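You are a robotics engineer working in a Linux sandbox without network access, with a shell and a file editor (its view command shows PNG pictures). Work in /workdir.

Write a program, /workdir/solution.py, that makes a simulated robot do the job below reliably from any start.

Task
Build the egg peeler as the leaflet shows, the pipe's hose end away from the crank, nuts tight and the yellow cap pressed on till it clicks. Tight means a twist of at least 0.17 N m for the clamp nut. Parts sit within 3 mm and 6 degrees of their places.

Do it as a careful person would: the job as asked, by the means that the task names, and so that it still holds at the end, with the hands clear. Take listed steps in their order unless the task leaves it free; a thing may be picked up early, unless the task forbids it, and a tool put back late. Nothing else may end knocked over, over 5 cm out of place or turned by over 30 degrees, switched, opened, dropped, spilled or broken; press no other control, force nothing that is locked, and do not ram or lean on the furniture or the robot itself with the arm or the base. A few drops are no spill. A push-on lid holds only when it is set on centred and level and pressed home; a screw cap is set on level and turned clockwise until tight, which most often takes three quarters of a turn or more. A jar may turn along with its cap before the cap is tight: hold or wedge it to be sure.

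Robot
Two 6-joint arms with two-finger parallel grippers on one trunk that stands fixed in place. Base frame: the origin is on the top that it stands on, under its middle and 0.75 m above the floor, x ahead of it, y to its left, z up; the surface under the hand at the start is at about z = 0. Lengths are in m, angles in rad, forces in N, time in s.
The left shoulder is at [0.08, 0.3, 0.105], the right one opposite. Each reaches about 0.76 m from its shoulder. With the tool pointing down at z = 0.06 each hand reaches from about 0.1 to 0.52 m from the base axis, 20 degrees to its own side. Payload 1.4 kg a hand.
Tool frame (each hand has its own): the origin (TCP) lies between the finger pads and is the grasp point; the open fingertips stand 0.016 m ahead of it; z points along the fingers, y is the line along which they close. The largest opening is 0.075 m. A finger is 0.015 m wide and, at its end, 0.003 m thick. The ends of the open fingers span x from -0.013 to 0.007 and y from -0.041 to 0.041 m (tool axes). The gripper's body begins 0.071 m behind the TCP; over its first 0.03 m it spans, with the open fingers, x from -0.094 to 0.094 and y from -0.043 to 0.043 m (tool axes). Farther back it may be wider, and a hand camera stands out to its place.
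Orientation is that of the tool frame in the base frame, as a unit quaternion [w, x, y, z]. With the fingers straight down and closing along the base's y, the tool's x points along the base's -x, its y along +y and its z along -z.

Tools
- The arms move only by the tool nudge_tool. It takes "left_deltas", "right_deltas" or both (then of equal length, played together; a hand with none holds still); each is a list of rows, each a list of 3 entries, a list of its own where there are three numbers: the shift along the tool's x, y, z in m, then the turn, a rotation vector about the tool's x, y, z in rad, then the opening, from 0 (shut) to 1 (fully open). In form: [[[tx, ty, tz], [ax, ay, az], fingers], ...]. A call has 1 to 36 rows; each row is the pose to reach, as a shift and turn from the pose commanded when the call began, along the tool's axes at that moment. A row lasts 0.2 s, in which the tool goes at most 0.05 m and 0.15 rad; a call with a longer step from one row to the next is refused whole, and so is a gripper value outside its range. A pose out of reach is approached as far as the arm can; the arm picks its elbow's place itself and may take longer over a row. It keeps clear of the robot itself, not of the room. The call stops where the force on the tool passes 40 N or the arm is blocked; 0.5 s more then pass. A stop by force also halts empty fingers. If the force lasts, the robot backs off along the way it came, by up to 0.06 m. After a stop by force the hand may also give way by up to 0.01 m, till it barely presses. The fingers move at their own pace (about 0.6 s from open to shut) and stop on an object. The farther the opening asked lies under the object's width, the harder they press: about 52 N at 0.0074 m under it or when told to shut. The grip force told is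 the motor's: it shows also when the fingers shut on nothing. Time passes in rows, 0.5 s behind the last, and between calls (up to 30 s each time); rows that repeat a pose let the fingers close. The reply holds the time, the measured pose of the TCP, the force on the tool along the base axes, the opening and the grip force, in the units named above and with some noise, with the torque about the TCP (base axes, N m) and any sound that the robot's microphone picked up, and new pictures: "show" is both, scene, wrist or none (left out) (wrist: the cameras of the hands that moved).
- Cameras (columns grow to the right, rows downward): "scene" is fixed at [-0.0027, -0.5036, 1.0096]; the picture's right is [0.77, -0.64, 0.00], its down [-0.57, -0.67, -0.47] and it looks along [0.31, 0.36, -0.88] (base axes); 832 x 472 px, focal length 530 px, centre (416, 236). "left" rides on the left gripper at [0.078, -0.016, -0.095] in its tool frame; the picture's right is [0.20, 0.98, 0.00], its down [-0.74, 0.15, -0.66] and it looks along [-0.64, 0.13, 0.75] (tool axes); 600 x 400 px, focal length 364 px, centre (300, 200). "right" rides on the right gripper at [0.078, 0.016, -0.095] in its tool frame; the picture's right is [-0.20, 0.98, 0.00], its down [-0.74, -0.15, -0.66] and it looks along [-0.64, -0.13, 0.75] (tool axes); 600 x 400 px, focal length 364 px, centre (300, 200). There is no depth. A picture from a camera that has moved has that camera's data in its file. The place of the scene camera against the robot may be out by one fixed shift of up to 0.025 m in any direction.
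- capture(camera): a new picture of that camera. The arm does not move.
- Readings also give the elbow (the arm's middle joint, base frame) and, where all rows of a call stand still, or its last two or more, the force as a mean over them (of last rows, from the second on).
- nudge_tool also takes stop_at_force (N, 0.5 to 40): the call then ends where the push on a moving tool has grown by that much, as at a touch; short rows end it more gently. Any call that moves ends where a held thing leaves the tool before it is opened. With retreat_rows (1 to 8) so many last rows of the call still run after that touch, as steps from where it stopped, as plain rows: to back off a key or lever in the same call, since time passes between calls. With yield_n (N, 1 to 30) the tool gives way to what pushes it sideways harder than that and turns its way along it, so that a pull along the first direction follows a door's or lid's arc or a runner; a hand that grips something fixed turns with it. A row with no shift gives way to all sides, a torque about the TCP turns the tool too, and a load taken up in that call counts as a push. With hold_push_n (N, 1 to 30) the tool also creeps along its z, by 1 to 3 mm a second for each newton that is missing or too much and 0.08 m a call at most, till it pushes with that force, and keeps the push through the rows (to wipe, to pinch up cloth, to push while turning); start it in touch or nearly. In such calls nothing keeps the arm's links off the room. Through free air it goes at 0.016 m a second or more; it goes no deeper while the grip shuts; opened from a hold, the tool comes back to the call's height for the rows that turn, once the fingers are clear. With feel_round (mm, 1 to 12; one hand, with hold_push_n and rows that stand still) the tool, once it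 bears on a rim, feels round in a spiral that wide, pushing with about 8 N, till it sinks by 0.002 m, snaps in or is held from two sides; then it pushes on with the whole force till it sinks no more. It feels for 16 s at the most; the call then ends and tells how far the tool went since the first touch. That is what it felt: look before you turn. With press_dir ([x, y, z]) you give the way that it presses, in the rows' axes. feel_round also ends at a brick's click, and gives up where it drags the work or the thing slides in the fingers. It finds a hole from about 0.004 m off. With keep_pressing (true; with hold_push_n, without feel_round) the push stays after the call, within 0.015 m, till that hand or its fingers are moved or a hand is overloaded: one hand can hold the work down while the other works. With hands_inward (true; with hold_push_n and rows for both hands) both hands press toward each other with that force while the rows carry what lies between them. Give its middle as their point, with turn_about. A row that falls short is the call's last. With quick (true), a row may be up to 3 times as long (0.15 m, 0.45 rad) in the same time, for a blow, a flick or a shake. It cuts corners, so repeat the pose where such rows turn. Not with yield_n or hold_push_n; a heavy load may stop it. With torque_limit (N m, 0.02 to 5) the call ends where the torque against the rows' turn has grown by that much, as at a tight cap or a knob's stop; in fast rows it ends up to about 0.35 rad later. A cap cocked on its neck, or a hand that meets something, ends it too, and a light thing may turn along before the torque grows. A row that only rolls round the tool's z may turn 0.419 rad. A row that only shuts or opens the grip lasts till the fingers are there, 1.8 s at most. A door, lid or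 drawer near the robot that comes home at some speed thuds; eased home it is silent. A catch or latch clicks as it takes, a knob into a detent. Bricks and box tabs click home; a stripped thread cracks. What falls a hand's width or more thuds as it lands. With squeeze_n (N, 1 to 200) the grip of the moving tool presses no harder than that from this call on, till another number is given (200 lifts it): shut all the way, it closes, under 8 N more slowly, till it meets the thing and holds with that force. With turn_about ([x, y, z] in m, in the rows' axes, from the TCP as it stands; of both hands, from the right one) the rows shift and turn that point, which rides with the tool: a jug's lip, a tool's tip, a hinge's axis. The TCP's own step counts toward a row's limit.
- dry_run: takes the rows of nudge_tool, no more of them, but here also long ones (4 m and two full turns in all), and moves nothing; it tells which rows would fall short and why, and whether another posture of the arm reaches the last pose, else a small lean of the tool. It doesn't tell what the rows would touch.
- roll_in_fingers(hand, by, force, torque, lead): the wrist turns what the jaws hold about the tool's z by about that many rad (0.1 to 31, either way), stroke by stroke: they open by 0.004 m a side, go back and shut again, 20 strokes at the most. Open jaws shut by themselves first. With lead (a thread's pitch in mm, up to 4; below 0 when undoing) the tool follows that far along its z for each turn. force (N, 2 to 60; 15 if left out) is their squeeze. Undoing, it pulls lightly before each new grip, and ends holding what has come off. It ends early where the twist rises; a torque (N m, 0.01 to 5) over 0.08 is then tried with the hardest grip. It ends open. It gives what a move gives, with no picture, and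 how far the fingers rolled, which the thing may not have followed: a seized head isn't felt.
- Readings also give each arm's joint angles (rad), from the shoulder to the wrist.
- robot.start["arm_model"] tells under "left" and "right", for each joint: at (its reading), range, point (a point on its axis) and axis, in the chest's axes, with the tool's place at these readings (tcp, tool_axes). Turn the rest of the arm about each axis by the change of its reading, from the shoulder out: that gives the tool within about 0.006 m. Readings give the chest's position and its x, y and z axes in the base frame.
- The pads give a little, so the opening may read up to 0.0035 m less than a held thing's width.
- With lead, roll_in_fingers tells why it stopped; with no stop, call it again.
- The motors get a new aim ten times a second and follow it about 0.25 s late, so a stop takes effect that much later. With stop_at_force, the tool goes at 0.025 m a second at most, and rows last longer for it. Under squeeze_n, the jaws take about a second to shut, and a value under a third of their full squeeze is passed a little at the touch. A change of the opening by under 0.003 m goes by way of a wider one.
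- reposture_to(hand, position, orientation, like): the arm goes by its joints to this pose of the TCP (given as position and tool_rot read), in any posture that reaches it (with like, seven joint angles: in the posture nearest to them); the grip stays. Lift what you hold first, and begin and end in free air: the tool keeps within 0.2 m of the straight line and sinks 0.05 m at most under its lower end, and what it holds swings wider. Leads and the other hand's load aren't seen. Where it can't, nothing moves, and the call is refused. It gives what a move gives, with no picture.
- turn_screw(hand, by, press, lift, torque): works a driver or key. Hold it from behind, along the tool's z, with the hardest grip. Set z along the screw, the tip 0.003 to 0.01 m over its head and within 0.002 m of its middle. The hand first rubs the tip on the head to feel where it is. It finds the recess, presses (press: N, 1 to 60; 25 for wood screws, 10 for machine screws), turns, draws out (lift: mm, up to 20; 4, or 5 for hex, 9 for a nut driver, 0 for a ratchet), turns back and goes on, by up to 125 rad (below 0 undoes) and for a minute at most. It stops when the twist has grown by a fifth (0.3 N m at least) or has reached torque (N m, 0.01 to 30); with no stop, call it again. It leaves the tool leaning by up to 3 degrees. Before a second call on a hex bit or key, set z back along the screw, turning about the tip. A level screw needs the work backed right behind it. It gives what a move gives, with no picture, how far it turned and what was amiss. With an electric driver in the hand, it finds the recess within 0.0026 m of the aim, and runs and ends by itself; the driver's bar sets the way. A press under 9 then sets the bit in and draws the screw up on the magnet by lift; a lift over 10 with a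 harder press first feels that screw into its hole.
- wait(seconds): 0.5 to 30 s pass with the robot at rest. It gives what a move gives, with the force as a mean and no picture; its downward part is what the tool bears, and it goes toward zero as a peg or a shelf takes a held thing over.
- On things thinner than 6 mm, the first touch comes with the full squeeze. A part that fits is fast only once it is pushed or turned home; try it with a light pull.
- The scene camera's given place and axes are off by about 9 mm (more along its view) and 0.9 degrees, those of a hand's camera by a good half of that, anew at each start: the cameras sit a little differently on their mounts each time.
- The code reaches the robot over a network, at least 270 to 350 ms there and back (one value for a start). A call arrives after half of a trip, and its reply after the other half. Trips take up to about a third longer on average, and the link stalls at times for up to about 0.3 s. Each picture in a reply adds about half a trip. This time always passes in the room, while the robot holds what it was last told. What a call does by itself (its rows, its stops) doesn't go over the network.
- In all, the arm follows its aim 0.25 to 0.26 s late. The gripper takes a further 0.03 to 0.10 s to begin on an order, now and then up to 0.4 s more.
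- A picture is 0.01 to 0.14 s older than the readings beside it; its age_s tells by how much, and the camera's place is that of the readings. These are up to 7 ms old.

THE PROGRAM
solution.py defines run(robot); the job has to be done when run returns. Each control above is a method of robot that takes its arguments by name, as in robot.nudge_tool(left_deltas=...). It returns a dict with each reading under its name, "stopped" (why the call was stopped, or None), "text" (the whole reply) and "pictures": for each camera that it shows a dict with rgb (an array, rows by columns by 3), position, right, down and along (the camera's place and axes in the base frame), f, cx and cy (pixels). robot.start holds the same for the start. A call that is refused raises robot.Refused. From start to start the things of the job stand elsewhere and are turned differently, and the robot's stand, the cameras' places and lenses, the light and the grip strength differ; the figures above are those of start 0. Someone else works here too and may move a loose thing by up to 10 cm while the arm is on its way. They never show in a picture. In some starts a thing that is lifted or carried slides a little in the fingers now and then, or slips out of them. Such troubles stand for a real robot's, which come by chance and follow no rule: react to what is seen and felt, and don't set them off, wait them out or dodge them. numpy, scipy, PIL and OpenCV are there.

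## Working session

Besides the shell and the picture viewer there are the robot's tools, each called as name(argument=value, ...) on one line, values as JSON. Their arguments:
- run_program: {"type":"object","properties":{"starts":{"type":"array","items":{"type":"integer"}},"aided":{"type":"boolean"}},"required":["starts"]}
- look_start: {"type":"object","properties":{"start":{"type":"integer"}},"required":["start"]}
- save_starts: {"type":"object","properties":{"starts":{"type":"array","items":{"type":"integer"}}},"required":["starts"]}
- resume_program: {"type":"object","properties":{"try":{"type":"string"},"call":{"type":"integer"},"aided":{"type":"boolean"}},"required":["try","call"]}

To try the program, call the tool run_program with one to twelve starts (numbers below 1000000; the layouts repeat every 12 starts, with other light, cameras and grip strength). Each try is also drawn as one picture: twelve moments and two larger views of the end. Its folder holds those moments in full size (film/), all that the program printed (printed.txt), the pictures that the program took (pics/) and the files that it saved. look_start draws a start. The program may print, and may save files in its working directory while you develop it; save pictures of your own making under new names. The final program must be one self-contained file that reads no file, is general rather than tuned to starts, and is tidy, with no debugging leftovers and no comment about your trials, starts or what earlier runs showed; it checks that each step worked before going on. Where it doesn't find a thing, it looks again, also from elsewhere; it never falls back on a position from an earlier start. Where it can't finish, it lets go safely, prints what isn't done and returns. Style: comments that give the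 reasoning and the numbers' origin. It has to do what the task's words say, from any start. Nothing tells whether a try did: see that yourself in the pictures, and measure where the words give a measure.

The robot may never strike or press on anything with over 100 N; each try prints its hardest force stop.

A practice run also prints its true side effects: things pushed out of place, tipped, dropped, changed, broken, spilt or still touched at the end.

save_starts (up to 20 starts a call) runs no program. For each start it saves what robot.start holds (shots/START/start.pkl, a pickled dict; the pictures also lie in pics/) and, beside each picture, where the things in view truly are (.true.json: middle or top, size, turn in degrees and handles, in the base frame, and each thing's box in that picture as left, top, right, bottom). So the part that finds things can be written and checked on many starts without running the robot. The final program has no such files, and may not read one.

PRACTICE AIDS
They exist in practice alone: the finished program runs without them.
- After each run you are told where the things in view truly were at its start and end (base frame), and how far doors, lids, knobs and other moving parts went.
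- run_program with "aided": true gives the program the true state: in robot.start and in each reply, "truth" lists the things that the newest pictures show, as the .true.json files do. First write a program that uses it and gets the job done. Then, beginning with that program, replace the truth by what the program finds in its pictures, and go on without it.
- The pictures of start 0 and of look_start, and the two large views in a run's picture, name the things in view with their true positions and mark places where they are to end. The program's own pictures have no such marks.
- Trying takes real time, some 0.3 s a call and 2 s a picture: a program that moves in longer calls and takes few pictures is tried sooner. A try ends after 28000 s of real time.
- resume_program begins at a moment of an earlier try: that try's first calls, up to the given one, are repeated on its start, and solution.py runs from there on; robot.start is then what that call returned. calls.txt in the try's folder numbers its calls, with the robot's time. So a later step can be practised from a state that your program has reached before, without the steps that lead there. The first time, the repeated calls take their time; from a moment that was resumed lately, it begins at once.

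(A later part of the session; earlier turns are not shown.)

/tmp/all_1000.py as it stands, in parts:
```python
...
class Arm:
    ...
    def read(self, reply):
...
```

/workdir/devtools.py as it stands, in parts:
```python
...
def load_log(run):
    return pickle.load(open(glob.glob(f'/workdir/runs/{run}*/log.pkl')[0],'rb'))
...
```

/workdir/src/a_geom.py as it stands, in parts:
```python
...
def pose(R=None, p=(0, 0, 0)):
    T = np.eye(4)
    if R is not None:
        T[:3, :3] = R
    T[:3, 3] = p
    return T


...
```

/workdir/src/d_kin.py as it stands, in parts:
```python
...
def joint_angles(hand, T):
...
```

```bash
cd /workdir && ls -l --time-style=full-iso runs/024*/notes.txt runs/024*/printed.txt; for s in 1 6 8; do echo == $s; wc -l runs/024_start$s/notes.txt; cut -c1-170 runs/024_start$s/notes.txt | grep -v -E "  (frame|load|off) " | tail -n +22; done; dmesg 2>/dev/null | tail -5
```

```text
-rw-r--r-- 1 agent agent 20705 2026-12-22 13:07:34.624569854 +0000 runs/024_start1/notes.txt
-rw-r--r-- 1 agent agent     0 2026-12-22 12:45:46.848514694 +0000 runs/024_start1/printed.txt
-rw-r--r-- 1 agent agent  5931 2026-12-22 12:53:16.912533677 +0000 runs/024_start2/notes.txt
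-rw-r--r-- 1 agent agent   709 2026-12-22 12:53:34.140861536 +0000 runs/024_start2/printed.txt
-rw-r--r-- 1 agent agent 17616 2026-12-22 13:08:22.172571859 +0000 runs/024_start6/notes.txt
-rw-r--r-- 1 agent agent     0 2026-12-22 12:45:42.706189620 +0000 runs/024_start6/printed.txt
-rw-r--r-- 1 agent agent 19989 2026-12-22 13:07:41.868570159 +0000 runs/024_start8/notes.txt
-rw-r--r-- 1 agent agent     0 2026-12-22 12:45:41.330529906 +0000 runs/024_start8/printed.txt
== 1
338 runs/024_start1/notes.txt
108 327  gap 17.10 17.90 off [0.0 -0.5 -0.8 0.0 -0.1 -0.0]
125 359  down [0.0 -0.2 1.2 0.1 0.1 0.1] [-1.2 0.1 3.1] 
130 366  seated bearing block 0.67 0.73 [-0.3 -0.1 0.6 -0.4 -0.3 -0.0]
134 382  see bearing block right 0.60 0.48 [0.3 -0.7 0.4 0.3 -0.4 0.1]
134 382 PICK bearing block right 1.01 [172.1 211.9 17.1] [0.0 0.3 9.9] [-3.3 2.8 -9.0] False
136 385  see bearing block right 0.63 0.84 [-0.3 0.1 -0.0 -0.4 0.1 0.0]
143 396  gap 17.30 17.90 off [-0.3 -0.1 -0.5 -0.0 -0.0 -0.2]
176 454  down [0.5 -0.3 0.3 0.1 -0.3 -0.1] [-1.0 -1.2 0.7] 
181 461  seated bearing block 0.60 0.52 [0.0 0.3 0.2 -0.5 -0.2 0.1]
181 461 STAGE 1 done
184 475  see drive roller left 0.71 0.76 [0.2 -6.4 -1.1 -0.8 -0.0 -0.2]
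184 475 PICK drive roller left 0.25 [354.1 319.3 21.7] [6.0 2.1 7.7] [-0.1 -0.0 -10.0] False
186 478  see drive roller left 0.67 0.77 [0.1 1.4 2.2 0.2 0.0 0.1]
192 487  gap 23.10 24.00 off [0.6 -0.2 -0.1 -0.0 -0.2 -0.0]
224 538  down [0.2 -0.1 0.3 -0.5 0.0 0.2] [0.1 0.6 0.5] 
229 546  seated drive roller 0.74 0.61 [0.2 0.1 2.8 0.7 -0.0 0.3]
229 546 STAGE 2 done
231 551  see idle roller left 0.77 0.63 [-2.6 -2.7 0.6 -1.1 -0.0 -0.0]
231 551 PICK idle roller left 7.62 [407.7 323.9 24.6] [-18.6 1.8 6.9] [-0.2 -6.5 -7.6] False
233 554  see idle roller left 0.77 0.85 [0.3 0.1 1.0 0.2 0.0 -0.0]
239 563  gap 23.00 24.00 off [-0.1 -0.2 -0.3 -0.0 0.1 0.0]
242 571 TROUBLE the idle roller can't be fitted as it is held
252 588 SET idle roller [408.0 324.0 25.6] [1.0 0.6 2.0 0.1 -0.3 0.2] 
257 596  see idle roller left 0.78 0.66 [0.8 -1.1 3.4 -0.5 -0.0 -0.2]
257 596 PICK idle roller left 7.65 [408.7 322.9 24.4] [-18.6 1.8 6.9] [-0.3 -6.6 -7.5] False
259 599  see idle roller left 0.76 0.85 [0.1 0.6 1.1 0.5 0.0 0.1]
264 607  gap 22.70 24.00 off [0.0 0.0 0.0 0.2 -0.2 -0.3]
279 632  down [0.2 -0.5 1.4 -0.1 0.0 -0.1] [-0.9 0.6 -1.2] 
284 639  seated idle roller 0.87 0.61 [-0.7 0.1 0.8 0.2 -0.0 -0.1]
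284 639 STAGE 3 done
287 652  see bearing clamp right 0.75 0.77 [0.2 0.7 -0.9 0.3 -0.2 0.0]
287 652 PICK bearing clamp right 0.28 [352.6 -305.0 28.1] [0.0 2.7 11.6] [1.7 0.9 -9.8] False
289 656  see bearing clamp right 0.64 0.84 [0.3 -0.7 0.0 0.1 0.0 -0.1]
292 660  gap 7.20 7.70 off [-0.1 0.2 0.3 0.1 -0.1 0.2]
322 708  down [-0.7 -0.1 2.5 0.0 -0.2 0.2] [1.5 0.9 3.5] 
325 718  wriggled [0.0 -0.3 2.4 0.2 -0.3 0.5] [0.3 -0.6 2.5] 
326 720  down [-0.4 0.5 1.8 0.3 -0.3 0.2] [1.6 0.6 5.9] 
331 727  seated bearing clamp 0.76 0.62 [0.2 -0.3 0.2 -0.3 -1.3 0.5]
333 734  see bearing clamp right 0.68 1.00 [0.4 2.3 2.3 -0.5 -0.5 -0.1]
333 734 PICK bearing clamp right 3.65 [90.2 -418.4 22.5] [0.0 0.9 8.2] [0.2 3.5 -9.4] False
334 736 TROUBLE a move was cut short: out of reach
336 739  see bearing clamp right 0.70 0.93 [0.2 -0.3 -0.9 -0.2 -0.0 0.1]
336 739 PICK bearing clamp right 7.68 [90.4 -418.7 21.6] [-3.5 0.6 7.4] [-4.2 3.4 -8.4] False
338 745  see bearing clamp right 0.63 1.00 [-1.0 -0.5 1.2 -0.1 0.6 0.2]
344 754 TROUBLE the hand does not get where it should
348 767  see bearing clamp right 0.70 0.37 [0.2 1.6 -1.3 0.2 -2.6 0.9]
348 767 PICK bearing clamp right 8.96 [89.6 -417.5 21.5] [0.0 4.8 6.7] [0.5 7.7 -6.4] False
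349 775 TROUBLE a move was cut short: out of reach
351 780  see bearing clamp right 0.72 1.00 [2.4 1.2 1.2 -0.0 1.0 -1.1]
351 780 PICK bearing clamp right 10.38 [92.0 -416.4 22.8] [-3.5 5.0 17.1] [-3.9 6.1 -6.9] False
353 789  see bearing clamp right 0.74 1.00 [-1.8 -0.5 0.8 0.2 1.8 0.2]
357 796  gap 7.30 7.70 off [-0.4 0.2 -0.2 0.2 -0.0 0.2]
380 843  down [0.1 0.7 2.5 0.5 -0.2 0.2] [0.0 0.1 0.3] 
383 853  wriggled [0.2 0.8 0.4 0.1 -0.8 0.1] [-0.3 1.0 0.8] 
384 855  down [1.0 0.2 0.2 0.3 -0.7 -0.2] [0.6 0.3 0.4] 
389 862  seated bearing clamp 0.78 0.45 [0.7 0.1 0.5 0.4 -0.8 0.4]
389 862 STAGE 4 done
393 884  see clamp nut left 0.86 1.00 [-0.5 1.5 0.2 -0.6 -0.0 0.0]
393 884 PICK clamp nut left 1.50 [211.4 8.3 7.5] [1.9 0.5 11.0] [0.1 -0.1 -10.0] False
395 890  see clamp nut left 0.80 1.00 [1.6 -2.2 -0.3 -0.0 1.1 0.1]
402 900  gap 21.40 22.80 off [-0.0 0.6 -0.2 -0.5 0.0 -0.3]
412 918  down [-1.2 -0.3 -1.6 -0.3 -0.0 0.0] [-0.5 -0.4 0.3] 
417 925  seated clamp nut 0.81 1.00 [-0.6 0.3 -0.7 -0.3 0.3 0.0]
417 925 TURN left 135.00 [3.2 1.3 -9.4] [2.2 -5.2 12.2]
422 943    stroke 134.18 [7.6 7.6 -0.3] 20.60 0.05 
424 952    stroke 135.53 [7.2 6.4 -0.1] 20.60 0.04 
428 965  see clamp nut left 0.84 1.00 [-0.3 1.5 0.6 -0.6 -0.8 -0.0]
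428 965 PICK clamp nut left 2.15 [90.5 33.3 8.0] [3.8 0.0 10.5] [-4.9 -0.1 -8.7] False
430 972  see clamp nut left 0.77 1.00 [-0.3 -2.1 1.7 0.7 0.1 0.0]
434 978  gap 21.80 22.80 off [0.4 -1.3 0.1 0.3 -0.1 0.1]
449 1006  down [0.8 -1.2 7.3 -1.7 0.0 0.0] [0.8 1.1 4.3] 
452 1017  wriggled [1.0 -2.4 7.5 -1.0 -0.2 0.0] [0.2 0.1 1.2] 
453 1019  down [1.2 -2.7 6.6 -1.5 -0.3 0.0] [1.7 0.7 5.5] 
465 1037  down [0.8 -0.7 7.3 -1.0 -0.7 -0.0] [1.1 1.2 1.8] 
468 1047  wriggled [0.9 -2.8 7.6 -0.9 -0.1 -0.0] [0.0 0.4 2.2] 
469 1049  down [0.9 -2.9 6.9 -1.5 -0.4 -0.0] [-0.1 1.9 5.2] 
478 1063  down [-0.9 -0.7 7.1 -1.0 0.2 -0.0] [1.4 4.7 6.4] 
481 1073  wriggled [0.0 -2.2 8.1 -0.7 -0.6 -0.0] [-0.4 -0.4 2.2] 
482 1075  down [0.2 -2.6 7.4 -1.5 -0.5 -0.0] [-0.4 1.5 5.4] 
488 1084 TROUBLE the clamp nut does not go onto its seat
499 1106 TROUBLE the hand does not get where it should
507 1121    !  stopped in row 4 (left hand): the force on the tool changed by as much as was asked; the commanded pose now lies on the row's line, as far along as th
507 1121 SET clamp nut [90.2 31.2 9.8] [-0.2 0.2 4.1 0.0 0.3 0.1] stopped in row 4 (left hand): the force on the tool changed 
513 1140  see clamp nut right 0.82 1.00 [-1.0 0.9 0.9 -2.9 0.8 -0.1]
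513 1140 PICK clamp nut right 1.50 [441.8 -81.7 7.9] [0.5 -1.9 11.0] [0.0 -0.2 -10.0] False
516 1152  see clamp nut right 0.84 1.00 [-0.1 -0.4 -1.3 1.8 0.4 -0.1]
522 1162  gap 21.70 22.80 off [-0.7 -0.5 -0.8 0.0 0.1 0.3]
545 1198  down [-0.4 0.6 -1.2 0.2 0.2 -0.0] [0.8 0.4 1.7] 
550 1206  seated clamp nut 0.83 1.00 [-0.2 -0.3 -0.4 0.8 -0.1 -0.0]
550 1206 TURN right 135.00 [-0.9 3.3 -9.4] [5.4 1.5 12.2]
556 1225    stroke 134.90 [-6.5 8.3 -0.3] 20.50 0.04 
558 1233    stroke 134.65 [-6.8 8.6 -0.1] 20.40 0.00 
562 1244  see clamp nut right 0.79 1.00 [-2.9 -2.7 1.0 0.8 -0.3 -0.0]
562 1244 PICK clamp nut right 2.17 [87.3 28.6 8.0] [3.6 -1.0 10.5] [-4.8 -1.2 -8.7] False
564 1250  see clamp nut right 0.71 1.00 [-1.1 0.4 0.5 0.1 0.6 0.0]
567 1255  gap 20.90 22.80 off [-0.3 0.0 0.4 0.1 0.3 -0.1]
582 1283  down [-0.1 0.1 1.5 0.3 0.2 -0.0] [1.6 0.3 2.2] 
587 1290  seated clamp nut 0.70 0.77 [0.0 0.4 1.3 -0.2 -0.2 -0.0]
587 1290 TURN right 90.00 [0.6 0.6 -10.0] [2.1 -2.1 13.3]
594 1309    stroke 90.11 [0.7 2.6 -0.1] 21.00 0.00 
597 1317    stroke 89.25 [-0.0 3.0 0.4] 21.40 0.05 
602 1337  see clamp nut left 0.81 1.00 [0.9 -0.3 0.7 -0.5 -0.3 -0.0]
602 1337 PICK clamp nut left 2.67 [150.4 -232.2 8.4] [4.8 2.8 9.7] [-5.6 -3.0 -7.7] False
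604 1340  see clamp nut left 0.82 1.00 [2.0 0.1 0.5 0.4 -0.8 -0.1]
608 1346 TROUBLE the hand does not get where it should
613 1365  see clamp nut right 0.66 1.00 [-3.8 -1.8 0.6 -0.5 1.2 0.1]
613 1365 PICK clamp nut right 3.81 [148.6 -233.9 9.5] [3.9 3.9 9.7] [-4.7 -4.4 -7.7] False
615 1368  see clamp nut right 0.78 1.00 [0.4 0.5 0.8 -0.6 0.6 0.1]
622 1379    !  stopped in row 3 (right hand): the arm was blocked (forearm on something outside); the commanded pose is now the measured one
622 1379 TROUBLE the hand does not get where it should
627 1398  see clamp nut left 0.90 0.35 [0.5 2.9 -3.9 0.1 -0.3 -0.0]
630 1412  see clamp nut right 0.73 1.00 [-1.7 -1.2 1.3 -0.6 -0.6 0.1]
633 1426  see clamp nut left 0.83 1.00 [3.7 -0.4 1.0 0.4 -0.6 -0.0]
636 1440  see clamp nut right 0.77 1.00 [-3.8 0.8 0.4 -0.4 -0.2 -0.0]
639 1453 TROUBLE a move was cut short: out of reach
641 1460  see clamp nut left 0.82 1.00 [3.7 -0.7 0.5 0.4 -0.8 0.0]
641 1460 PICK clamp nut left 4.59 [151.4 -232.0 9.7] [3.3 1.9 10.5] [-4.2 -2.4 -8.8] False
643 1464  see clamp nut left 0.75 1.00 [0.0 -0.6 0.0 0.9 -0.1 0.1]
650 1474  gap 20.70 22.80 off [0.6 -1.1 2.2 0.0 0.0 0.0]
== 6
287 runs/024_start6/notes.txt
156 518  see bearing block left 0.77 0.91 [0.7 -0.4 0.2 0.2 -0.3 0.1]
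159 523  gap 17.00 17.90 off [-1.1 0.8 -0.3 -0.0 -0.1 0.2]
178 558 TROUBLE the hand does not get where it should
187 579 SET bearing block [78.5 101.8 12.8] [-0.4 0.1 0.3 0.3 -0.0 -0.1] 
194 605  see bearing block right 0.62 0.76 [0.7 -1.6 -0.7 -1.1 -0.2 -0.0]
194 605 PICK bearing block right 1.47 [79.1 100.3 12.3] [0.0 3.4 11.5] [1.8 -0.2 -9.8] False
196 609  see bearing block right 0.66 0.88 [0.7 0.5 -0.7 0.7 -0.2 -0.0]
202 618  gap 17.30 17.90 off [0.3 -0.0 -0.7 -0.2 0.2 0.1]
232 669  down [0.2 0.2 1.0 0.4 -0.1 0.0] [0.0 0.4 2.5] 
237 677  seated bearing block 0.66 0.61 [-0.2 0.7 -0.3 0.3 -1.6 0.1]
239 685  see bearing block right 0.69 0.76 [0.2 -1.5 0.3 -0.6 -0.3 -0.1]
239 685 PICK bearing block right 2.54 [260.6 143.4 21.3] [0.0 8.7 7.6] [0.5 1.6 -9.9] False
241 688  see bearing block right 0.71 0.97 [1.2 0.9 -1.1 0.1 0.5 -0.1]
249 701  gap 17.10 17.90 off [0.1 0.4 0.3 0.3 -0.1 0.0]
252 712 TROUBLE the bearing block can't be fitted as it is held
262 734 SET bearing block [261.7 144.4 20.3] [-0.0 1.0 1.6 0.3 -0.4 -0.3] 
267 742  see bearing block right 0.68 0.76 [1.3 -0.1 -0.4 -0.8 -2.3 -0.5]
267 742 PICK bearing block right 3.28 [263.0 144.3 20.6] [0.0 8.7 7.6] [0.8 1.5 -9.8] False
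269 745  see bearing block right 0.73 0.96 [-1.9 1.0 -0.3 0.3 2.1 -0.0]
273 752  gap 17.10 17.90 off [-0.1 -0.4 -0.9 0.0 0.1 -0.1]
276 763 TROUBLE the bearing block can't be fitted as it is held
283 781 SET bearing block [261.1 145.3 20.3] [0.2 0.0 0.1 0.3 -0.1 0.1] 
288 789  see bearing block right 0.70 0.77 [0.9 -1.4 0.5 -0.8 -0.4 -0.2]
288 789 PICK bearing block right 2.57 [261.9 143.9 21.5] [0.0 8.7 7.6] [0.5 1.6 -9.9] False
290 792  see bearing block right 0.71 0.97 [-0.1 1.0 -1.4 0.3 0.3 0.1]
298 805  gap 17.30 17.90 off [-0.1 0.1 0.3 -0.1 0.1 -0.1]
301 816 TROUBLE the bearing block can't be fitted as it is held
310 837 SET bearing block [261.9 144.9 20.1] [0.2 0.7 0.1 0.2 -0.0 0.0] 
315 845  see bearing block right 0.69 0.77 [1.5 -0.5 -0.8 -0.7 -2.7 -0.0]
315 845 PICK bearing block right 4.01 [263.3 144.4 20.2] [0.0 8.7 7.6] [0.9 1.6 -9.8] False
317 848  see bearing block right 0.72 0.96 [-1.6 0.9 -0.1 0.2 2.4 -0.1]
321 855 TROUBLE the hand does not get where it should
326 875  see bearing block left 0.78 0.78 [-1.2 -0.9 0.3 0.1 -0.1 -0.1]
326 875 PICK bearing block left 5.62 [260.5 144.4 20.4] [0.0 -11.6 13.7] [-0.7 -3.4 -9.4] False
328 878  see bearing block left 0.70 0.98 [0.3 0.8 0.7 0.2 0.1 0.1]
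332 884  gap 17.00 17.90 off [-0.6 0.3 -1.2 -0.0 0.3 -0.2]
347 913  down [0.9 -0.2 -0.2 -0.4 -0.3 0.0] [0.7 -0.9 0.2] 
352 920  seated bearing block 0.73 0.63 [-0.2 -0.7 -0.3 -0.2 -0.4 -0.1]
352 920 STAGE 1 done
354 926  see drive roller left 0.71 0.78 [-0.7 -0.3 -0.7 0.2 0.0 0.1]
354 926 PICK drive roller left 0.72 [371.1 229.2 24.2] [6.7 0.0 4.3] [-0.5 1.8 -9.8] False
356 929  see drive roller left 0.72 0.82 [-0.2 0.4 1.1 -0.7 -0.0 -0.2]
363 940  gap 23.10 24.00 off [0.3 0.4 -1.0 -0.2 -0.4 -0.1]
386 984  down [-0.1 -0.8 0.3 -0.0 0.0 -0.1] [-0.2 1.4 0.0] 
391 992  seated drive roller 0.76 0.64 [0.6 -0.2 -1.1 0.3 -0.4 -0.1]
391 992 STAGE 2 done
393 998  see idle roller left 0.92 0.67 [-1.1 2.7 -0.6 -0.9 -0.0 0.2]
393 998 PICK idle roller left 3.38 [426.3 232.3 24.2] [3.9 0.0 11.2] [-0.2 1.6 -9.9] False
396 1009  see idle roller left 0.80 0.82 [-0.4 -1.8 1.2 0.1 -0.0 -0.4]
402 1019  gap 22.80 24.00 off [0.6 0.0 -0.7 -0.4 -0.3 0.1]
420 1054  down [0.0 -1.3 2.8 -0.1 0.1 -0.4] [-1.1 1.7 -3.1] 
423 1064  wriggled [-0.0 1.1 -4.5 -0.1 0.1 -0.0] [1.8 -0.3 0.4] 
424 1066  down [0.0 1.1 -4.3 -0.1 0.1 -0.1] [0.1 2.0 -1.0] 
429 1073  seated idle roller 0.87 0.63 [-0.4 1.7 -1.3 0.7 -0.9 -0.1]
429 1073 STAGE 3 done
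432 1089  see bearing clamp right 0.76 0.78 [-1.0 2.0 -1.0 1.4 0.2 -0.0]
432 1089 PICK bearing clamp right 1.53 [308.8 -347.2 27.9] [0.0 3.4 7.5] [0.1 -1.5 -9.9] False
435 1100  see bearing clamp right 0.69 0.92 [-0.2 -3.1 0.1 -2.1 0.6 0.0]
441 1110  gap 7.00 7.70 off [0.5 -0.0 0.3 0.0 -0.2 -0.1]
459 1142  down [-0.4 0.6 2.0 0.1 -0.5 -0.1] [-0.6 -0.1 3.6] 
464 1149  seated bearing clamp 0.74 0.68 [0.8 -0.3 -0.7 -1.0 -0.5 0.4]
466 1155  see bearing clamp right 0.67 0.78 [-0.8 3.4 1.2 -0.7 -1.7 0.0]
466 1155 PICK bearing clamp right 2.32 [332.1 -519.8 28.8] [3.2 0.0 7.1] [2.8 -2.3 -9.3] False
468 1158  see bearing clamp right 0.54 1.00 [1.4 0.7 0.4 0.1 -0.1 0.2]
475 1169  gap 21.90 22.60 off [0.4 -0.4 -0.7 0.0 0.0 -0.1]
502 1222  down [1.4 -0.2 1.1 0.4 -0.4 -0.1] [0.3 0.3 2.4] 
505 1233  wriggled [2.2 0.7 0.7 0.4 -0.9 0.0] [-0.9 -0.5 1.5] 
506 1235  down [1.8 1.1 0.6 0.4 -0.9 0.1] [-1.1 0.1 3.2] 
527 1272  down [1.5 0.4 1.8 0.2 -0.1 -0.0] [-0.1 -0.5 1.8] 
532 1281  seated bearing clamp 0.62 0.88 [0.0 0.3 1.6 0.8 -1.4 -0.1]
532 1281 STAGE 4 done
534 1292  see clamp nut right 0.61 1.00 [0.6 1.5 -0.3 4.5 0.8 2.5]
534 1292 PICK clamp nut right 0.46 [233.4 -541.6 12.4] [1.2 4.5 6.8] [-0.3 1.4 -9.9] False
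536 1295  see clamp nut right 0.73 1.00 [0.9 -0.1 -0.1 4.2 0.3 1.0]
542 1305 TROUBLE the hand does not get where it should
546 1319  see clamp nut right 0.80 1.00 [-2.1 -0.2 0.9 -0.4 0.3 -0.0]
546 1319 PICK clamp nut right 1.09 [196.5 -410.6 9.0] [1.8 0.5 11.0] [-3.2 -0.8 -9.4] False
548 1323  see clamp nut right 0.03 1.00 [8.8 -4.3 2.3 0.0 0.1 0.0]
548 1323 TROUBLE the clamp nut is not where it was
558 1370  see clamp nut right 0.85 1.00 [-0.5 -0.1 -0.1 -0.2 -0.0 -0.0]
558 1370 PICK clamp nut right 1.08 [158.1 -497.1 9.1] [1.6 -0.9 11.0] [-2.7 1.6 -9.5] False
560 1373  see clamp nut right 0.80 1.00 [0.5 -0.8 -0.2 0.7 0.3 0.0]
563 1378  gap 21.50 22.80 off [0.3 -0.6 -1.0 -0.1 0.1 -0.1]
583 1420  down [0.1 0.3 2.2 0.3 -0.3 0.0] [-0.9 1.0 3.5] 
588 1428  seated clamp nut 0.80 0.90 [0.2 -0.4 1.6 0.2 0.4 -0.0]
588 1428 TURN left 135.00 [5.0 -0.6 -8.6] [-5.1 5.1 11.0]
597 1463    stroke 134.20 [12.1 4.4 -0.4] 21.90 0.02 
600 1474    stroke 134.08 [13.7 4.2 -0.1] 21.60 0.05 
605 1492  see clamp nut right 0.75 1.00 [-1.0 0.3 -0.1 0.5 0.0 0.1]
605 1492 PICK clamp nut right 1.37 [233.3 -541.4 12.2] [-1.5 5.4 9.7] [1.3 2.3 -9.6] False
607 1496  see clamp nut right 0.72 1.00 [0.1 -0.6 0.5 0.1 0.2 0.6]
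610 1501  gap 20.50 22.80 off [0.4 -1.0 0.3 0.1 -0.1 -0.2]
622 1525  down [0.3 -0.6 -0.9 0.1 0.2 -0.0] [1.9 0.3 3.2] 
627 1533  seated clamp nut 0.81 0.59 [0.1 -0.1 -0.8 0.1 0.4 -0.0]
627 1533 TURN right 97.50 [0.1 -0.1 -10.0] [-1.6 1.2 13.5]
637 1554    stroke 97.10 [1.7 0.7 -0.2] 21.20 0.01 
641 1564    stroke 97.38 [2.2 0.9 -0.4] 21.40 0.04 
645 1578  see clamp nut right 0.76 1.00 [-0.2 -0.5 0.3 1.2 1.2 -0.0]
645 1578 PICK clamp nut right 1.58 [422.1 -564.5 7.6] [0.0 0.0 11.2] [1.1 1.2 -9.9] False
647 1582  see clamp nut right 0.79 1.00 [0.2 -0.5 -0.4 0.5 0.4 0.0]
654 1593  gap 22.10 22.80 off [0.2 -0.1 0.0 -0.1 -0.0 0.1]
== 8
309 runs/024_start8/notes.txt
147 482 STAGE 0 done
149 490  see bearing block left 0.69 0.75 [-0.5 3.1 -0.3 -0.0 -0.2 0.3]
149 490 PICK bearing block left 0.33 [470.5 217.5 12.6] [0.0 3.4 11.5] [1.7 -0.6 -9.8] False
151 493  see bearing block left 0.76 0.86 [0.8 0.3 -0.3 1.4 -0.3 0.0]
158 504  gap 17.50 17.90 off [-0.3 -0.0 -1.1 0.1 0.1 -0.2]
182 544  down [0.2 0.3 0.4 -0.1 -0.1 -0.1] [-0.2 0.5 3.5] 
187 552  seated bearing block 0.74 0.68 [-0.2 0.7 0.5 -0.1 0.2 -0.1]
187 552 TROUBLE no hand can take the bearing block
197 594  see bearing block left 0.76 1.00 [-1.0 -2.1 0.9 -1.4 -1.3 -0.0]
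197 594 PICK bearing block left 4.75 [174.7 370.4 18.2] [-0.0 -6.3 8.5] [-2.6 -3.5 -9.0] [160.0 100.0 13.0]
199 598  see bearing block left 0.74 1.00 [0.5 0.6 0.2 -0.1 -0.1 0.0]
204 606  gap 18.00 17.90 off [0.5 -0.3 -0.2 -0.1 -0.1 -0.2]
212 627 SET bearing block [160.0 100.0 13.0] [0.0 0.6 1.1 -0.0 -0.0 -0.2] 
217 636  see bearing block left 0.69 0.76 [1.3 0.6 -1.3 -0.7 -0.3 0.0]
217 636 PICK bearing block left 0.33 [161.3 100.6 11.7] [0.0 3.4 11.5] [0.0 -1.9 -9.8] False
219 640  see bearing block left 0.80 0.89 [0.2 -0.1 0.9 0.6 -0.3 -0.1]
222 645  gap 17.20 17.90 off [0.6 -0.5 0.8 -0.2 -0.2 -0.0]
230 665  down [0.0 0.5 0.3 -0.2 -0.5 0.1] [-0.2 -0.5 2.0] 
235 673  seated bearing block 0.73 0.72 [-0.8 0.6 0.8 0.2 0.2 0.1]
235 673 STAGE 1 done
237 679  see drive roller left 0.82 0.57 [-4.2 3.3 -4.9 -1.0 -0.2 0.3]
237 679 PICK drive roller left 0.35 [347.5 483.4 20.7] [8.6 -2.1 7.9] [0.7 -1.8 -9.8] False
239 683  see drive roller left 0.84 0.58 [0.4 1.6 0.7 -0.8 -0.1 0.1]
244 691  gap 23.30 24.00 off [0.9 0.1 -0.2 0.0 0.0 0.1]
263 726  down [0.4 -1.5 0.7 -0.4 -0.0 0.2] [0.6 0.0 0.1] 
268 733  seated drive roller 0.91 0.53 [-0.0 -0.7 -0.7 -1.1 -0.0 -0.1]
268 733 STAGE 2 done
270 739  see idle roller left 0.90 0.59 [-4.1 1.6 -2.6 -0.7 -0.0 0.4]
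270 739 PICK idle roller left 3.51 [401.8 485.9 23.2] [-9.9 0.0 11.2] [0.1 -1.9 -9.8] False
272 742  see idle roller left 0.89 0.59 [0.5 -0.7 1.0 0.6 0.1 -0.0]
277 750  gap 23.00 24.00 off [0.5 0.4 -0.7 -0.3 -0.0 -0.2]
289 775  down [-0.9 -0.2 1.8 0.0 -0.0 0.2] [0.8 0.1 -1.1] 
294 783  seated idle roller 0.90 0.39 [-0.2 -0.2 1.5 -1.1 -0.0 0.2]
294 783 STAGE 3 done
296 787  see bearing clamp left 0.68 0.86 [-1.2 1.3 -1.3 1.3 1.5 -0.0]
296 787 PICK bearing clamp left 0.25 [490.4 66.2 20.0] [0.0 2.0 8.0] [-0.1 0.2 -10.0] False
298 791  see bearing clamp left 0.70 0.90 [1.9 -0.3 -0.5 0.1 -0.3 -0.3]
302 797 TROUBLE the hand does not get where it should
307 812  see bearing clamp left 0.61 0.78 [0.3 -1.4 0.0 -1.9 0.4 0.2]
307 812 PICK bearing clamp left 0.33 [492.6 64.5 19.6] [0.0 -3.4 7.5] [-0.7 -1.8 -9.8] False
309 816  see bearing clamp left 0.69 0.86 [1.3 0.9 0.4 -0.2 -0.1 0.1]
316 827  gap 7.10 7.70 off [0.5 -1.0 -0.3 -0.3 -0.1 0.1]
346 879    !  stopped in row 7 (left hand): the force on the tool changed by as much as was asked; the commanded pose now lies on the row's line, as far along as th
346 879  down [2.6 1.0 15.6 -0.1 -2.1 0.3] [0.0 -0.3 -0.8] stopped in row 7 (left hand): the force on the tool changed 
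349 890  wriggled [1.7 -0.2 16.2 -0.3 -0.7 0.3] [-1.4 0.8 1.4] 
350 892    !  stopped in row 4 (left hand): the force on the tool changed by as much as was asked; the commanded pose now lies on the row's line, as far along as th
350 892  down [1.2 0.2 17.1 0.1 -2.0 0.1] [-0.6 0.5 -0.7] stopped in row 4 (left hand): the force on the tool changed 
367 919    !  stopped in row 7 (left hand): the force on the tool changed by as much as was asked; the commanded pose now lies on the row's line, as far along as th
367 919  down [-1.9 0.7 13.4 0.0 -0.2 0.1] [-1.6 0.0 -1.0] stopped in row 7 (left hand): the force on the tool changed 
370 930  wriggled [0.9 -0.0 13.7 0.2 -0.7 -0.2] [-0.6 0.8 2.4] 
371 931    !  stopped in row 4 (left hand): the force on the tool changed by as much as was asked; the commanded pose now lies on the row's line, as far along as th
371 931  down [0.8 0.2 14.1 0.2 -0.5 -0.2] [-1.0 -0.8 0.3] stopped in row 4 (left hand): the force on the tool changed 
403 980    !  stopped in row 6 (left hand): the force on the tool changed by as much as was asked; the commanded pose now lies on the row's line, as far along as th
403 980  down [2.7 0.4 15.1 0.2 -1.0 0.1] [-0.3 0.2 -0.7] stopped in row 6 (left hand): the force on the tool changed 
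406 991  wriggled [0.5 -0.6 11.1 0.1 -0.3 -0.1] [-0.4 1.1 0.5] 
407 993    !  stopped in row 4 (left hand): the force on the tool changed by as much as was asked; the commanded pose now lies on the row's line, as far along as th
407 993  down [0.8 0.7 11.5 0.1 -0.7 0.1] [0.3 0.5 -0.2] stopped in row 4 (left hand): the force on the tool changed 
413 1003 TROUBLE the bearing clamp does not go onto its seat
425 1027 SET bearing clamp [493.9 65.4 20.0] [1.3 -0.3 3.6 -0.1 -0.2 -0.1] 
430 1035  see bearing clamp left 0.63 0.78 [2.0 -1.2 0.1 -0.9 0.4 0.5]
430 1035 PICK bearing clamp left 0.39 [495.9 64.2 20.1] [0.0 -3.4 7.5] [-0.7 -1.8 -9.8] False
432 1038  see bearing clamp left 0.71 0.88 [0.4 -0.3 -0.0 -0.2 -0.2 -0.2]
439 1049  gap 7.20 7.70 off [0.3 0.3 -0.6 -0.2 -0.1 0.2]
454 1079  down [0.1 0.7 3.5 -0.1 -0.7 0.3] [0.2 -1.5 3.9] 
457 1090  wriggled [1.2 -0.3 3.6 0.0 -0.5 0.1] [-1.9 0.1 2.4] 
458 1092  down [1.2 0.3 2.5 -0.1 -1.1 0.2] [-1.5 0.4 7.9] 
470 1112  down [1.6 -0.7 2.5 -0.2 -0.7 0.2] [-0.2 -0.3 4.2] 
473 1123  wriggled [1.5 -0.7 2.7 -0.2 -0.8 -0.0] [-0.6 -0.1 2.6] 
474 1124  down [1.7 -0.0 2.7 -0.2 -0.8 0.1] [-0.2 0.3 5.6] 
486 1145  down [0.5 0.4 3.3 -0.5 -0.5 -0.1] [-0.2 0.3 2.5] 
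489 1156  wriggled [1.1 -1.4 2.8 -0.2 -0.6 -0.2] [1.1 0.8 3.6] 
490 1157  down [1.1 -0.1 2.0 -0.1 -1.1 0.2] [-1.9 1.3 6.3] 
495 1165  seated bearing clamp 0.77 0.74 [-0.0 -0.3 1.2 0.2 -0.2 0.2]
498 1175  see bearing clamp right 0.65 1.00 [-1.0 -0.4 0.7 -0.1 0.5 0.5]
498 1175 PICK bearing clamp right 1.11 [225.4 -345.3 22.9] [-0.0 -0.3 12.5] [-4.4 -2.4 -8.7] False
500 1178  see bearing clamp right 0.67 1.00 [0.3 -0.1 0.6 -0.0 -0.0 -0.2]
505 1186  gap 7.40 7.70 off [-0.9 -0.2 0.2 -0.0 -0.0 0.2]
516 1213  down [0.9 0.9 0.2 0.3 -0.3 0.1] [0.3 1.4 2.1] 
521 1220  seated bearing clamp 0.69 0.42 [0.6 1.2 -0.3 0.4 -0.0 -0.2]
521 1220 STAGE 4 done
524 1237  see clamp nut right 0.83 1.00 [-1.1 0.1 1.0 0.3 0.2 -0.1]
524 1237 PICK clamp nut right 1.11 [233.8 -211.5 17.2] [-0.9 1.6 11.0] [1.7 -3.0 -9.4] False
527 1248  see clamp nut right 0.80 1.00 [1.9 -1.7 0.6 -0.5 -0.4 -0.0]
532 1256  gap 21.20 22.80 off [-0.2 -0.3 -0.3 0.1 -0.1 -0.2]
540 1272  down [1.1 -0.4 0.7 0.3 -0.5 0.0] [0.7 -0.6 1.0] 
545 1280  seated clamp nut 0.83 0.78 [1.2 -0.9 0.6 0.4 0.4 0.0]
545 1280 TURN left 135.00 [2.2 2.6 -9.4] [4.5 -3.4 12.2]
553 1310    stroke 134.08 [3.6 9.0 -1.0] 21.80 0.03 
556 1320    stroke 134.19 [4.5 8.6 0.4] 21.90 0.04 
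560 1336  see clamp nut left 0.82 1.00 [2.4 1.2 0.4 -0.1 -0.2 0.0]
560 1336 PICK clamp nut left 0.87 [164.3 -65.0 7.9] [-0.0 0.1 11.2] [-0.4 1.6 -9.9] False
562 1341  see clamp nut left 0.78 1.00 [0.2 1.5 0.8 0.3 -0.0 0.0]
569 1352  gap 21.30 22.80 off [0.2 -0.5 1.2 -0.3 0.1 -0.3]
579 1373  down [2.0 0.7 0.1 0.2 -0.7 0.0] [0.9 0.2 1.8] 
584 1380  seated clamp nut 0.76 1.00 [1.2 1.0 0.3 -0.4 0.4 -0.0]
584 1380 TURN left 120.00 [-0.3 -0.8 -10.0] [0.9 -0.5 13.6]
593 1403    stroke 119.63 [1.7 0.9 0.3] 20.90 0.05 
596 1413    stroke 119.62 [1.2 0.5 0.2] 21.50 0.03 
600 1428  see clamp nut left 0.84 1.00 [0.1 1.9 0.9 0.0 -0.2 0.0]
600 1428 PICK clamp nut left 0.87 [198.5 142.9 8.1] [-0.0 0.1 11.2] [-0.4 1.6 -9.9] False
602 1432  see clamp nut left 0.81 1.00 [0.4 0.4 0.5 -0.3 -0.1 -0.0]
608 1441  gap 21.80 22.80 off [-0.4 -0.5 -0.3 -0.1 -0.3 -0.1]
```

```bash
cd /workdir
ls runs/*/log.pkl | tr '\n' ' '; cat > t33.py <<'E'
from devtools import *
L=load_log('024_start2')
arms={h:Arm(h,L[0]) for h in HANDS}
rows=[]
for r in L[1:]:
    n,name,kw=r['call']
    if name!='nudge_tool': continue
    for h,a in arms.items():
        q0=a.joints; a0=joint_angles(h,a.aim); a.read({k:v for k,v in r.items() if k!='pictures'})
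        if h+'_deltas' in kw:
            m,last=kw[h+'_deltas']; a.aim=a.aim@pose(rot(last[1]),last[0])
            short=any(k.startswith(h+' hand out of reach') for k in r)
            if r['stopped'] or short: a.aim=a.reading
            a1=joint_angles(h,a.aim)
            if h=='left' and 41<=n<=70 or 99<=n<=104: print(n,m,'da',(a1-a0)/DEG,'dq',(a.joints-q0)/DEG,'lead',(a1-a.joints)/DEG,'F',a.force,(r['stopped'] or '')[:20])
print(L[61]['text'] if 0 else [r['text'] for r in L[1:] if r['call'][0] in (61,125)])
E
python t33.py
```

```text
runs/003_start0/log.pkl runs/004_start1/log.pkl runs/005_start1/log.pkl runs/006_start1/log.pkl runs/008_start5/log.pkl runs/009_start0/log.pkl runs/009_start1/log.pkl runs/009_start10/log.pkl runs/009_start11/log.pkl runs/009_start2/log.pkl runs/009_start3/log.pkl runs/009_start4/log.pkl runs/009_start5/log.pkl runs/009_start6/log.pkl runs/009_start7/log.pkl runs/009_start8/log.pkl runs/009_start9/log.pkl runs/010_start10/log.pkl runs/010_start4/log.pkl runs/010_start5/log.pkl runs/012_start0/log.pkl runs/012_start1/log.pkl runs/012_start4/log.pkl runs/012_start6/log.pkl runs/013_start1/log.pkl runs/014_start1/log.pkl runs/015_start1/log.pkl runs/016_start1/log.pkl runs/017_start1/log.pkl runs/018_start1/log.pkl runs/019_start1/log.pkl runs/020_start1/log.pkl runs/021_start1/log.pkl runs/022_start1/log.pkl runs/023_start1/log.pkl runs/024_start2/log.pkl 41 1 da [0. 0. 0. 0. 0. 0.] dq [ 0.01  0.03 -0.02 -0.    0.    0.01] lead [ 0.   -0.17  0.12 -0.19 -0.27  0.4 ] F [-0.2 -0.4  0.3] 
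42 4 da [  1.36   0.72   9.79 -10.86   2.1    1.26] dq [  1.19   0.48   9.47 -10.56   1.54   1.64] lead [ 0.17  0.07  0.44 -0.48  0.28  0.02] F [-0.6  0.4 -0.2] 
43 1 da [0. 0. 0. 0. 0. 0.] dq [ 0.    0.01  0.02 -0.02  0.    0.  ] lead [ 0.17  0.06  0.42 -0.46  0.28  0.02] F [ 0.2 -0.4  0.5] 
44 4 da [-0.48 -1.94  4.85 -5.62 -0.44  0.49] dq [-0.12 -1.88  5.16 -5.68  0.2   0.4 ] lead [-0.19  0.01  0.11 -0.4  -0.36  0.11] F [0.4 0.5 0.2] 
45 3 da [-0.34 -0.08 -0.29  0.04 -0.61  0.09] dq [-0.24  0.08 -0.07 -0.16 -0.45  0.16] lead [-0.29 -0.15 -0.11 -0.2  -0.51  0.04] F [ 0.8  0.1 -0.8] 
46 3 da [-0.1  -0.16 -0.22  0.2  -0.15 -0.07] dq [-0.22 -0.18 -0.14 -0.05 -0.45 -0.08] lead [-0.17 -0.13 -0.18  0.05 -0.21  0.05] F [ 0.  -0.1 -0.7] 
47 5 da [ 0.18  1.61  3.43 -4.84  0.3   0.07] dq [ 0.    1.09  3.19 -4.38  0.12 -0.01] lead [ 0.    0.4   0.05 -0.41 -0.03  0.12] F [ 0.1 -0.6  0.5] 
48 3 da [ 0.17  0.53  0.24 -0.46  0.18  0.07] dq [-0.08  0.33  0.38 -0.6  -0.02 -0.07] lead [ 0.25  0.6  -0.1  -0.27  0.17  0.26] F [0.2 0.3 0.8] 
49 1 da [0. 0. 0. 0. 0. 0.] dq [-0.05  0.26 -0.14  0.11 -0.03 -0.16] lead [ 0.3   0.34  0.04 -0.38  0.2   0.42] F [ 0.5 -0.8  1.7] 
50 5 da [-0.39 -2.46 -5.02  7.41 -0.27 -0.44] dq [-0.02 -1.73 -4.71  6.9   0.08 -0.02] lead [-0.07 -0.4  -0.26  0.13 -0.15  0.  ] F [-0.1 -0.3  0.3] 
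51 19 da [-49.74  15.69 -34.04  22.1   -0.86 -92.26] dq [-49.58  15.01 -33.87  21.99  -1.06 -92.11] lead [-0.23  0.28 -0.43  0.24  0.06 -0.15] F [-1.   0.3 -0.9] 
52 1 da [0. 0. 0. 0. 0. 0.] dq [ 0.03  0.01 -0.01  0.    0.    0.03] lead [-0.26  0.27 -0.42  0.24  0.06 -0.18] F [-0.4 -0.3 -0.6] 
53 5 da [  4.01 -10.06   6.91   3.14  -0.14   3.95] dq [ 3.73 -9.26  6.34  3.19 -0.02  3.73] lead [ 0.02 -0.52  0.14  0.19 -0.07  0.04] F [ 0.3 -0.9  0.3] 
54 1 da [0. 0. 0. 0. 0. 0.] dq [-0.02  0.01 -0.01 -0.   -0.   -0.02] lead [ 0.04 -0.53  0.15  0.19 -0.06  0.06] F [ 1.5 -0.5  0.5] 
55 7 da [-5.68  9.99 -0.24 -9.77 -1.73 -5.84] dq [-5.54  9.19  0.01 -9.52 -1.32 -5.64] lead [-0.11  0.27 -0.1  -0.06 -0.47 -0.14] F [ 0.1 -0.4 -0.5] 
56 3 da [-0.06  0.33  0.46 -0.7  -0.38 -0.16] dq [-0.11  0.72  0.07 -0.36 -0.55 -0.43] lead [-0.06 -0.11  0.29 -0.4  -0.3   0.13] F [-1.1  0.5 -0.9] 
57 3 da [ 0.05 -0.39  0.39 -0.34  0.17  0.27] dq [ 0.05 -0.22  0.48 -0.52 -0.01  0.38] lead [-0.06 -0.28  0.2  -0.21 -0.12  0.02] F [ 0.3 -0.9 -0.5] 
58 3 da [-0.   -0.16 -0.09  0.19  0.18 -0.11] dq [ 0.02  0.01 -0.09  0.23  0.07  0.02] lead [-0.09 -0.45  0.2  -0.25 -0.   -0.11] F [ 0.1 -0.1  0.1] 
59 3 da [-0.03 -0.17  0.   -0.04  0.11 -0.13] dq [-0.08 -0.37  0.1  -0.24 -0.07 -0.3 ] lead [-0.03 -0.26  0.1  -0.06  0.18  0.06] F [-0.1  0.   0.6] 
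60 1 da [0. 0. 0. 0. 0. 0.] dq [0. 0. 0. 0. 0. 0.] lead [-0.03 -0.26  0.1  -0.06  0.18  0.06] F [ 0.4 -0.2  0.4] 
61 17 da [ 0.03 -0.31  1.88 -1.56 -0.09 -0.14] dq [-0.   -0.57  1.98 -1.62  0.08 -0.09] lead [0. 0. 0. 0. 0. 0.] F [-0.1  0.5 -0.5] stopped in row 6 (le
62 1 da [0. 0. 0. 0. 0. 0.] dq [-0.12  0.27  0.09 -0.09  0.01 -0.12] lead [ 0.12 -0.27 -0.09  0.09 -0.01  0.12] F [0.2 0.2 0.2] 
63 3 da [-0.15  0.26  0.09 -0.1  -0.05 -0.12] dq [-0.01  0.26 -0.3   0.15 -0.04 -0.01] lead [-0.02 -0.26  0.3  -0.15 -0.02  0.01] F [-1.   0.2 -0.8] 
64 35 da [ 0.84  0.    1.02 -1.47  1.23  1.06] dq [ 0.84 -0.22  0.24 -0.31  1.05  1.29] lead [-0.02 -0.04  1.08 -1.32  0.17 -0.22] F [-0.5  0.5  2.6] 
65 16 da [-0.25  0.13  2.33 -2.33 -0.26 -0.21] dq [-0.27  0.09  3.41 -3.64 -0.09 -0.43] lead [0. 0. 0. 0. 0. 0.] F [-0.8 -0.6 -0.6] stopped in row 8 (le
66 1 da [0. 0. 0. 0. 0. 0.] dq [ 0.18  0.21 -0.25  0.16  0.33  0.09] lead [-0.18 -0.21  0.25 -0.16 -0.33 -0.09] F [-0.4 -0.1  0.4] 
67 3 da [ 0.19  0.12 -0.13  0.03  0.36  0.05] dq [ 0.07  0.32 -0.22 -0.12  0.26 -0.03] lead [-0.06 -0.41  0.34 -0.01 -0.23 -0.02] F [-0.5  0.2 -1.1] 
68 5 da [ 0.01 -0.46 -3.98  4.43 -0.    0.01] dq [ 0.18 -0.15 -3.94  4.34  0.04  0.33] lead [-0.23 -0.72  0.31  0.08 -0.28 -0.34] F [-0.1 -0.1 -0.3] 
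69 3 da [ 0.23  0.72 -0.31 -0.08  0.28  0.34] dq [ 0.2   0.36 -0.43  0.34  0.4   0.34] lead [-0.2  -0.36  0.43 -0.34 -0.4  -0.34] F [-1.1 -1.  -0.6] 
70 5 da [ 0.2   0.24 -6.66  6.7   0.4   0.35] dq [ 0.32  0.26 -6.44  5.84  0.42  0.47] lead [-0.31 -0.38  0.2   0.52 -0.42 -0.46] F [ 0.4  0.3 -0.1] 
99 1 da [0. 0. 0. 0. 0. 0.] dq [ 0.    0.02 -0.06  0.04  0.    0.  ] lead [-0.23 -0.58  2.16  3.12 -0.43 -0.14] F [-1.4  1.1 -1.3] 
100 6 da [-0.47  0.47  2.66  2.11 -0.5  -0.11] dq [-0.51  1.66  0.77  1.02 -0.38 -0.08] lead [-0.19 -1.77  4.05  4.22 -0.55 -0.17] F [-3.5  2.8 -2.2] 
101 4 da [ 0.03 -1.18  1.85  1.15 -0.16 -0.17] dq [ 0.02 -0.95  2.01  0.73 -0.02 -0.3 ] lead [-0.19 -2.    3.88  4.63 -0.68 -0.04] F [ 0.9 -0.4 -0.8] 
102 3 da [ 0.   -0.23 -0.17  0.41 -0.13  0.13] dq [-0.   -0.74  1.2  -0.31  0.05 -0.01] lead [-0.18 -1.48  2.51  5.36 -0.86  0.1 ] F [-0.1  1.4 -1.9] 
103 3 da [ 0.01  0.51 -1.37  0.72 -0.18  0.13] dq [-0.    0.58 -2.88 -0.38 -0.43  0.31] lead [-0.18 -1.55  4.02  6.46 -0.61 -0.08] F [-2.3  1.8 -2.1] 
104 8 da [ 0.18  1.55 -4.02 -6.46  0.61  0.08] dq [ 0.08  2.76 -5.79 -2.18  0.21  0.21] lead [-0.08 -2.76  5.79  2.18 -0.21 -0.21] F [-0.5  0.3 -1.3] 
["t: 234.0\nleft_position: [0.3348, 0.1173, 0.1062]\nleft_tool_rot: [0.042, -0.654, 0.755, -0.03]\nleft_contact_force: [-0.1, 0.5, -0.5]\nleft_wrist_torque: [0.02, 0.05, 0.02]\nleft_finger_gap: 0.0535\nleft_gripper_force: 50.5\nleft_joint angles: [0.49, 0.08, 0.0, 1.817, 1.157, 1.628, 1.916]\nleft_elbow: [0.0949, 0.2808, 0.368]\nright_position: [0.1944, -0.5093, 0.2513]\nright_tool_rot: [0.236, 0.462, 0.846, -0.128]\nright_contact_force: [0.1, -1.0, 0.2]\nright_wrist_torque: [0.0, -0.02, 0.0]\nright_finger_gap: 0.075\nright_gripper_force: 0.0\nright_joint angles: [-1.002, -0.3, 0.0, 1.604, 1.295, 1.567, -0.002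]\nright_elbow: [0.0315, -0.2488, 0.3547]\nleft joints allow a turn about the tool's z of: [4.189, 0.0]\nchest position: [0.0, -0.0, 0.105]\nchest axes: [[1.0, 0.0, 0.0], [0.0, 1.0, 0.0], [0.0, 0.0, 1.0]]\nstopped in row 6 (left hand): the force on the tool changed by as much as was asked; the commanded pose now lies on the row's line, as far along as the tool got", "t: 396.2\nleft_position: [0.4646, -0.0299, 0.0978]\nleft_tool_rot: [0.088, 0.908, 0.407, 0.047]\nleft_contact_force: [3.3, -2.6, 0.5]\nleft_wrist_torque: [-0.21, -0.24, -0.02]\nleft_finger_gap: 0.0743\nleft_gripper_force: 0.1\nleft_joint angles: [0.775, 0.937, 0.0, 0.586, 1.421, 1.593, -1.525]\nleft_elbow: [0.2257, 0.1376, 0.2638]\nleft hand out of reach, approached as far as the arm can: row 3 (row 3: joint 4 at its end (1 is at the shoulder); short by 0.015 m and 0.017 rad)\nright_position: [0.1949, -0.509, 0.2508]\nright_tool_rot: [0.235, 0.463, 0.845, -0.127]\nright_contact_force: [0.1, -0.4, -0.3]\nright_wrist_torque: [0.0, -0.03, -0.01]\nright_finger_gap: 0.075\nright_gripper_force: 0.0\nright_joint angles: [-0.998, -0.3, 0.0, 1.606, 1.295, 1.571, 0.005]\nright_elbow: [0.0278, -0.2555, 0.3555]\nleft joints allow a turn about the tool's z of: [0.524, 0.0]\nchest position: [0.0, -0.0, 0.105]\nchest axes: [[1.0, 0.0, 0.0], [0.0, 1.0, 0.0], [0.0, 0.0, 1.0]]"]
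```

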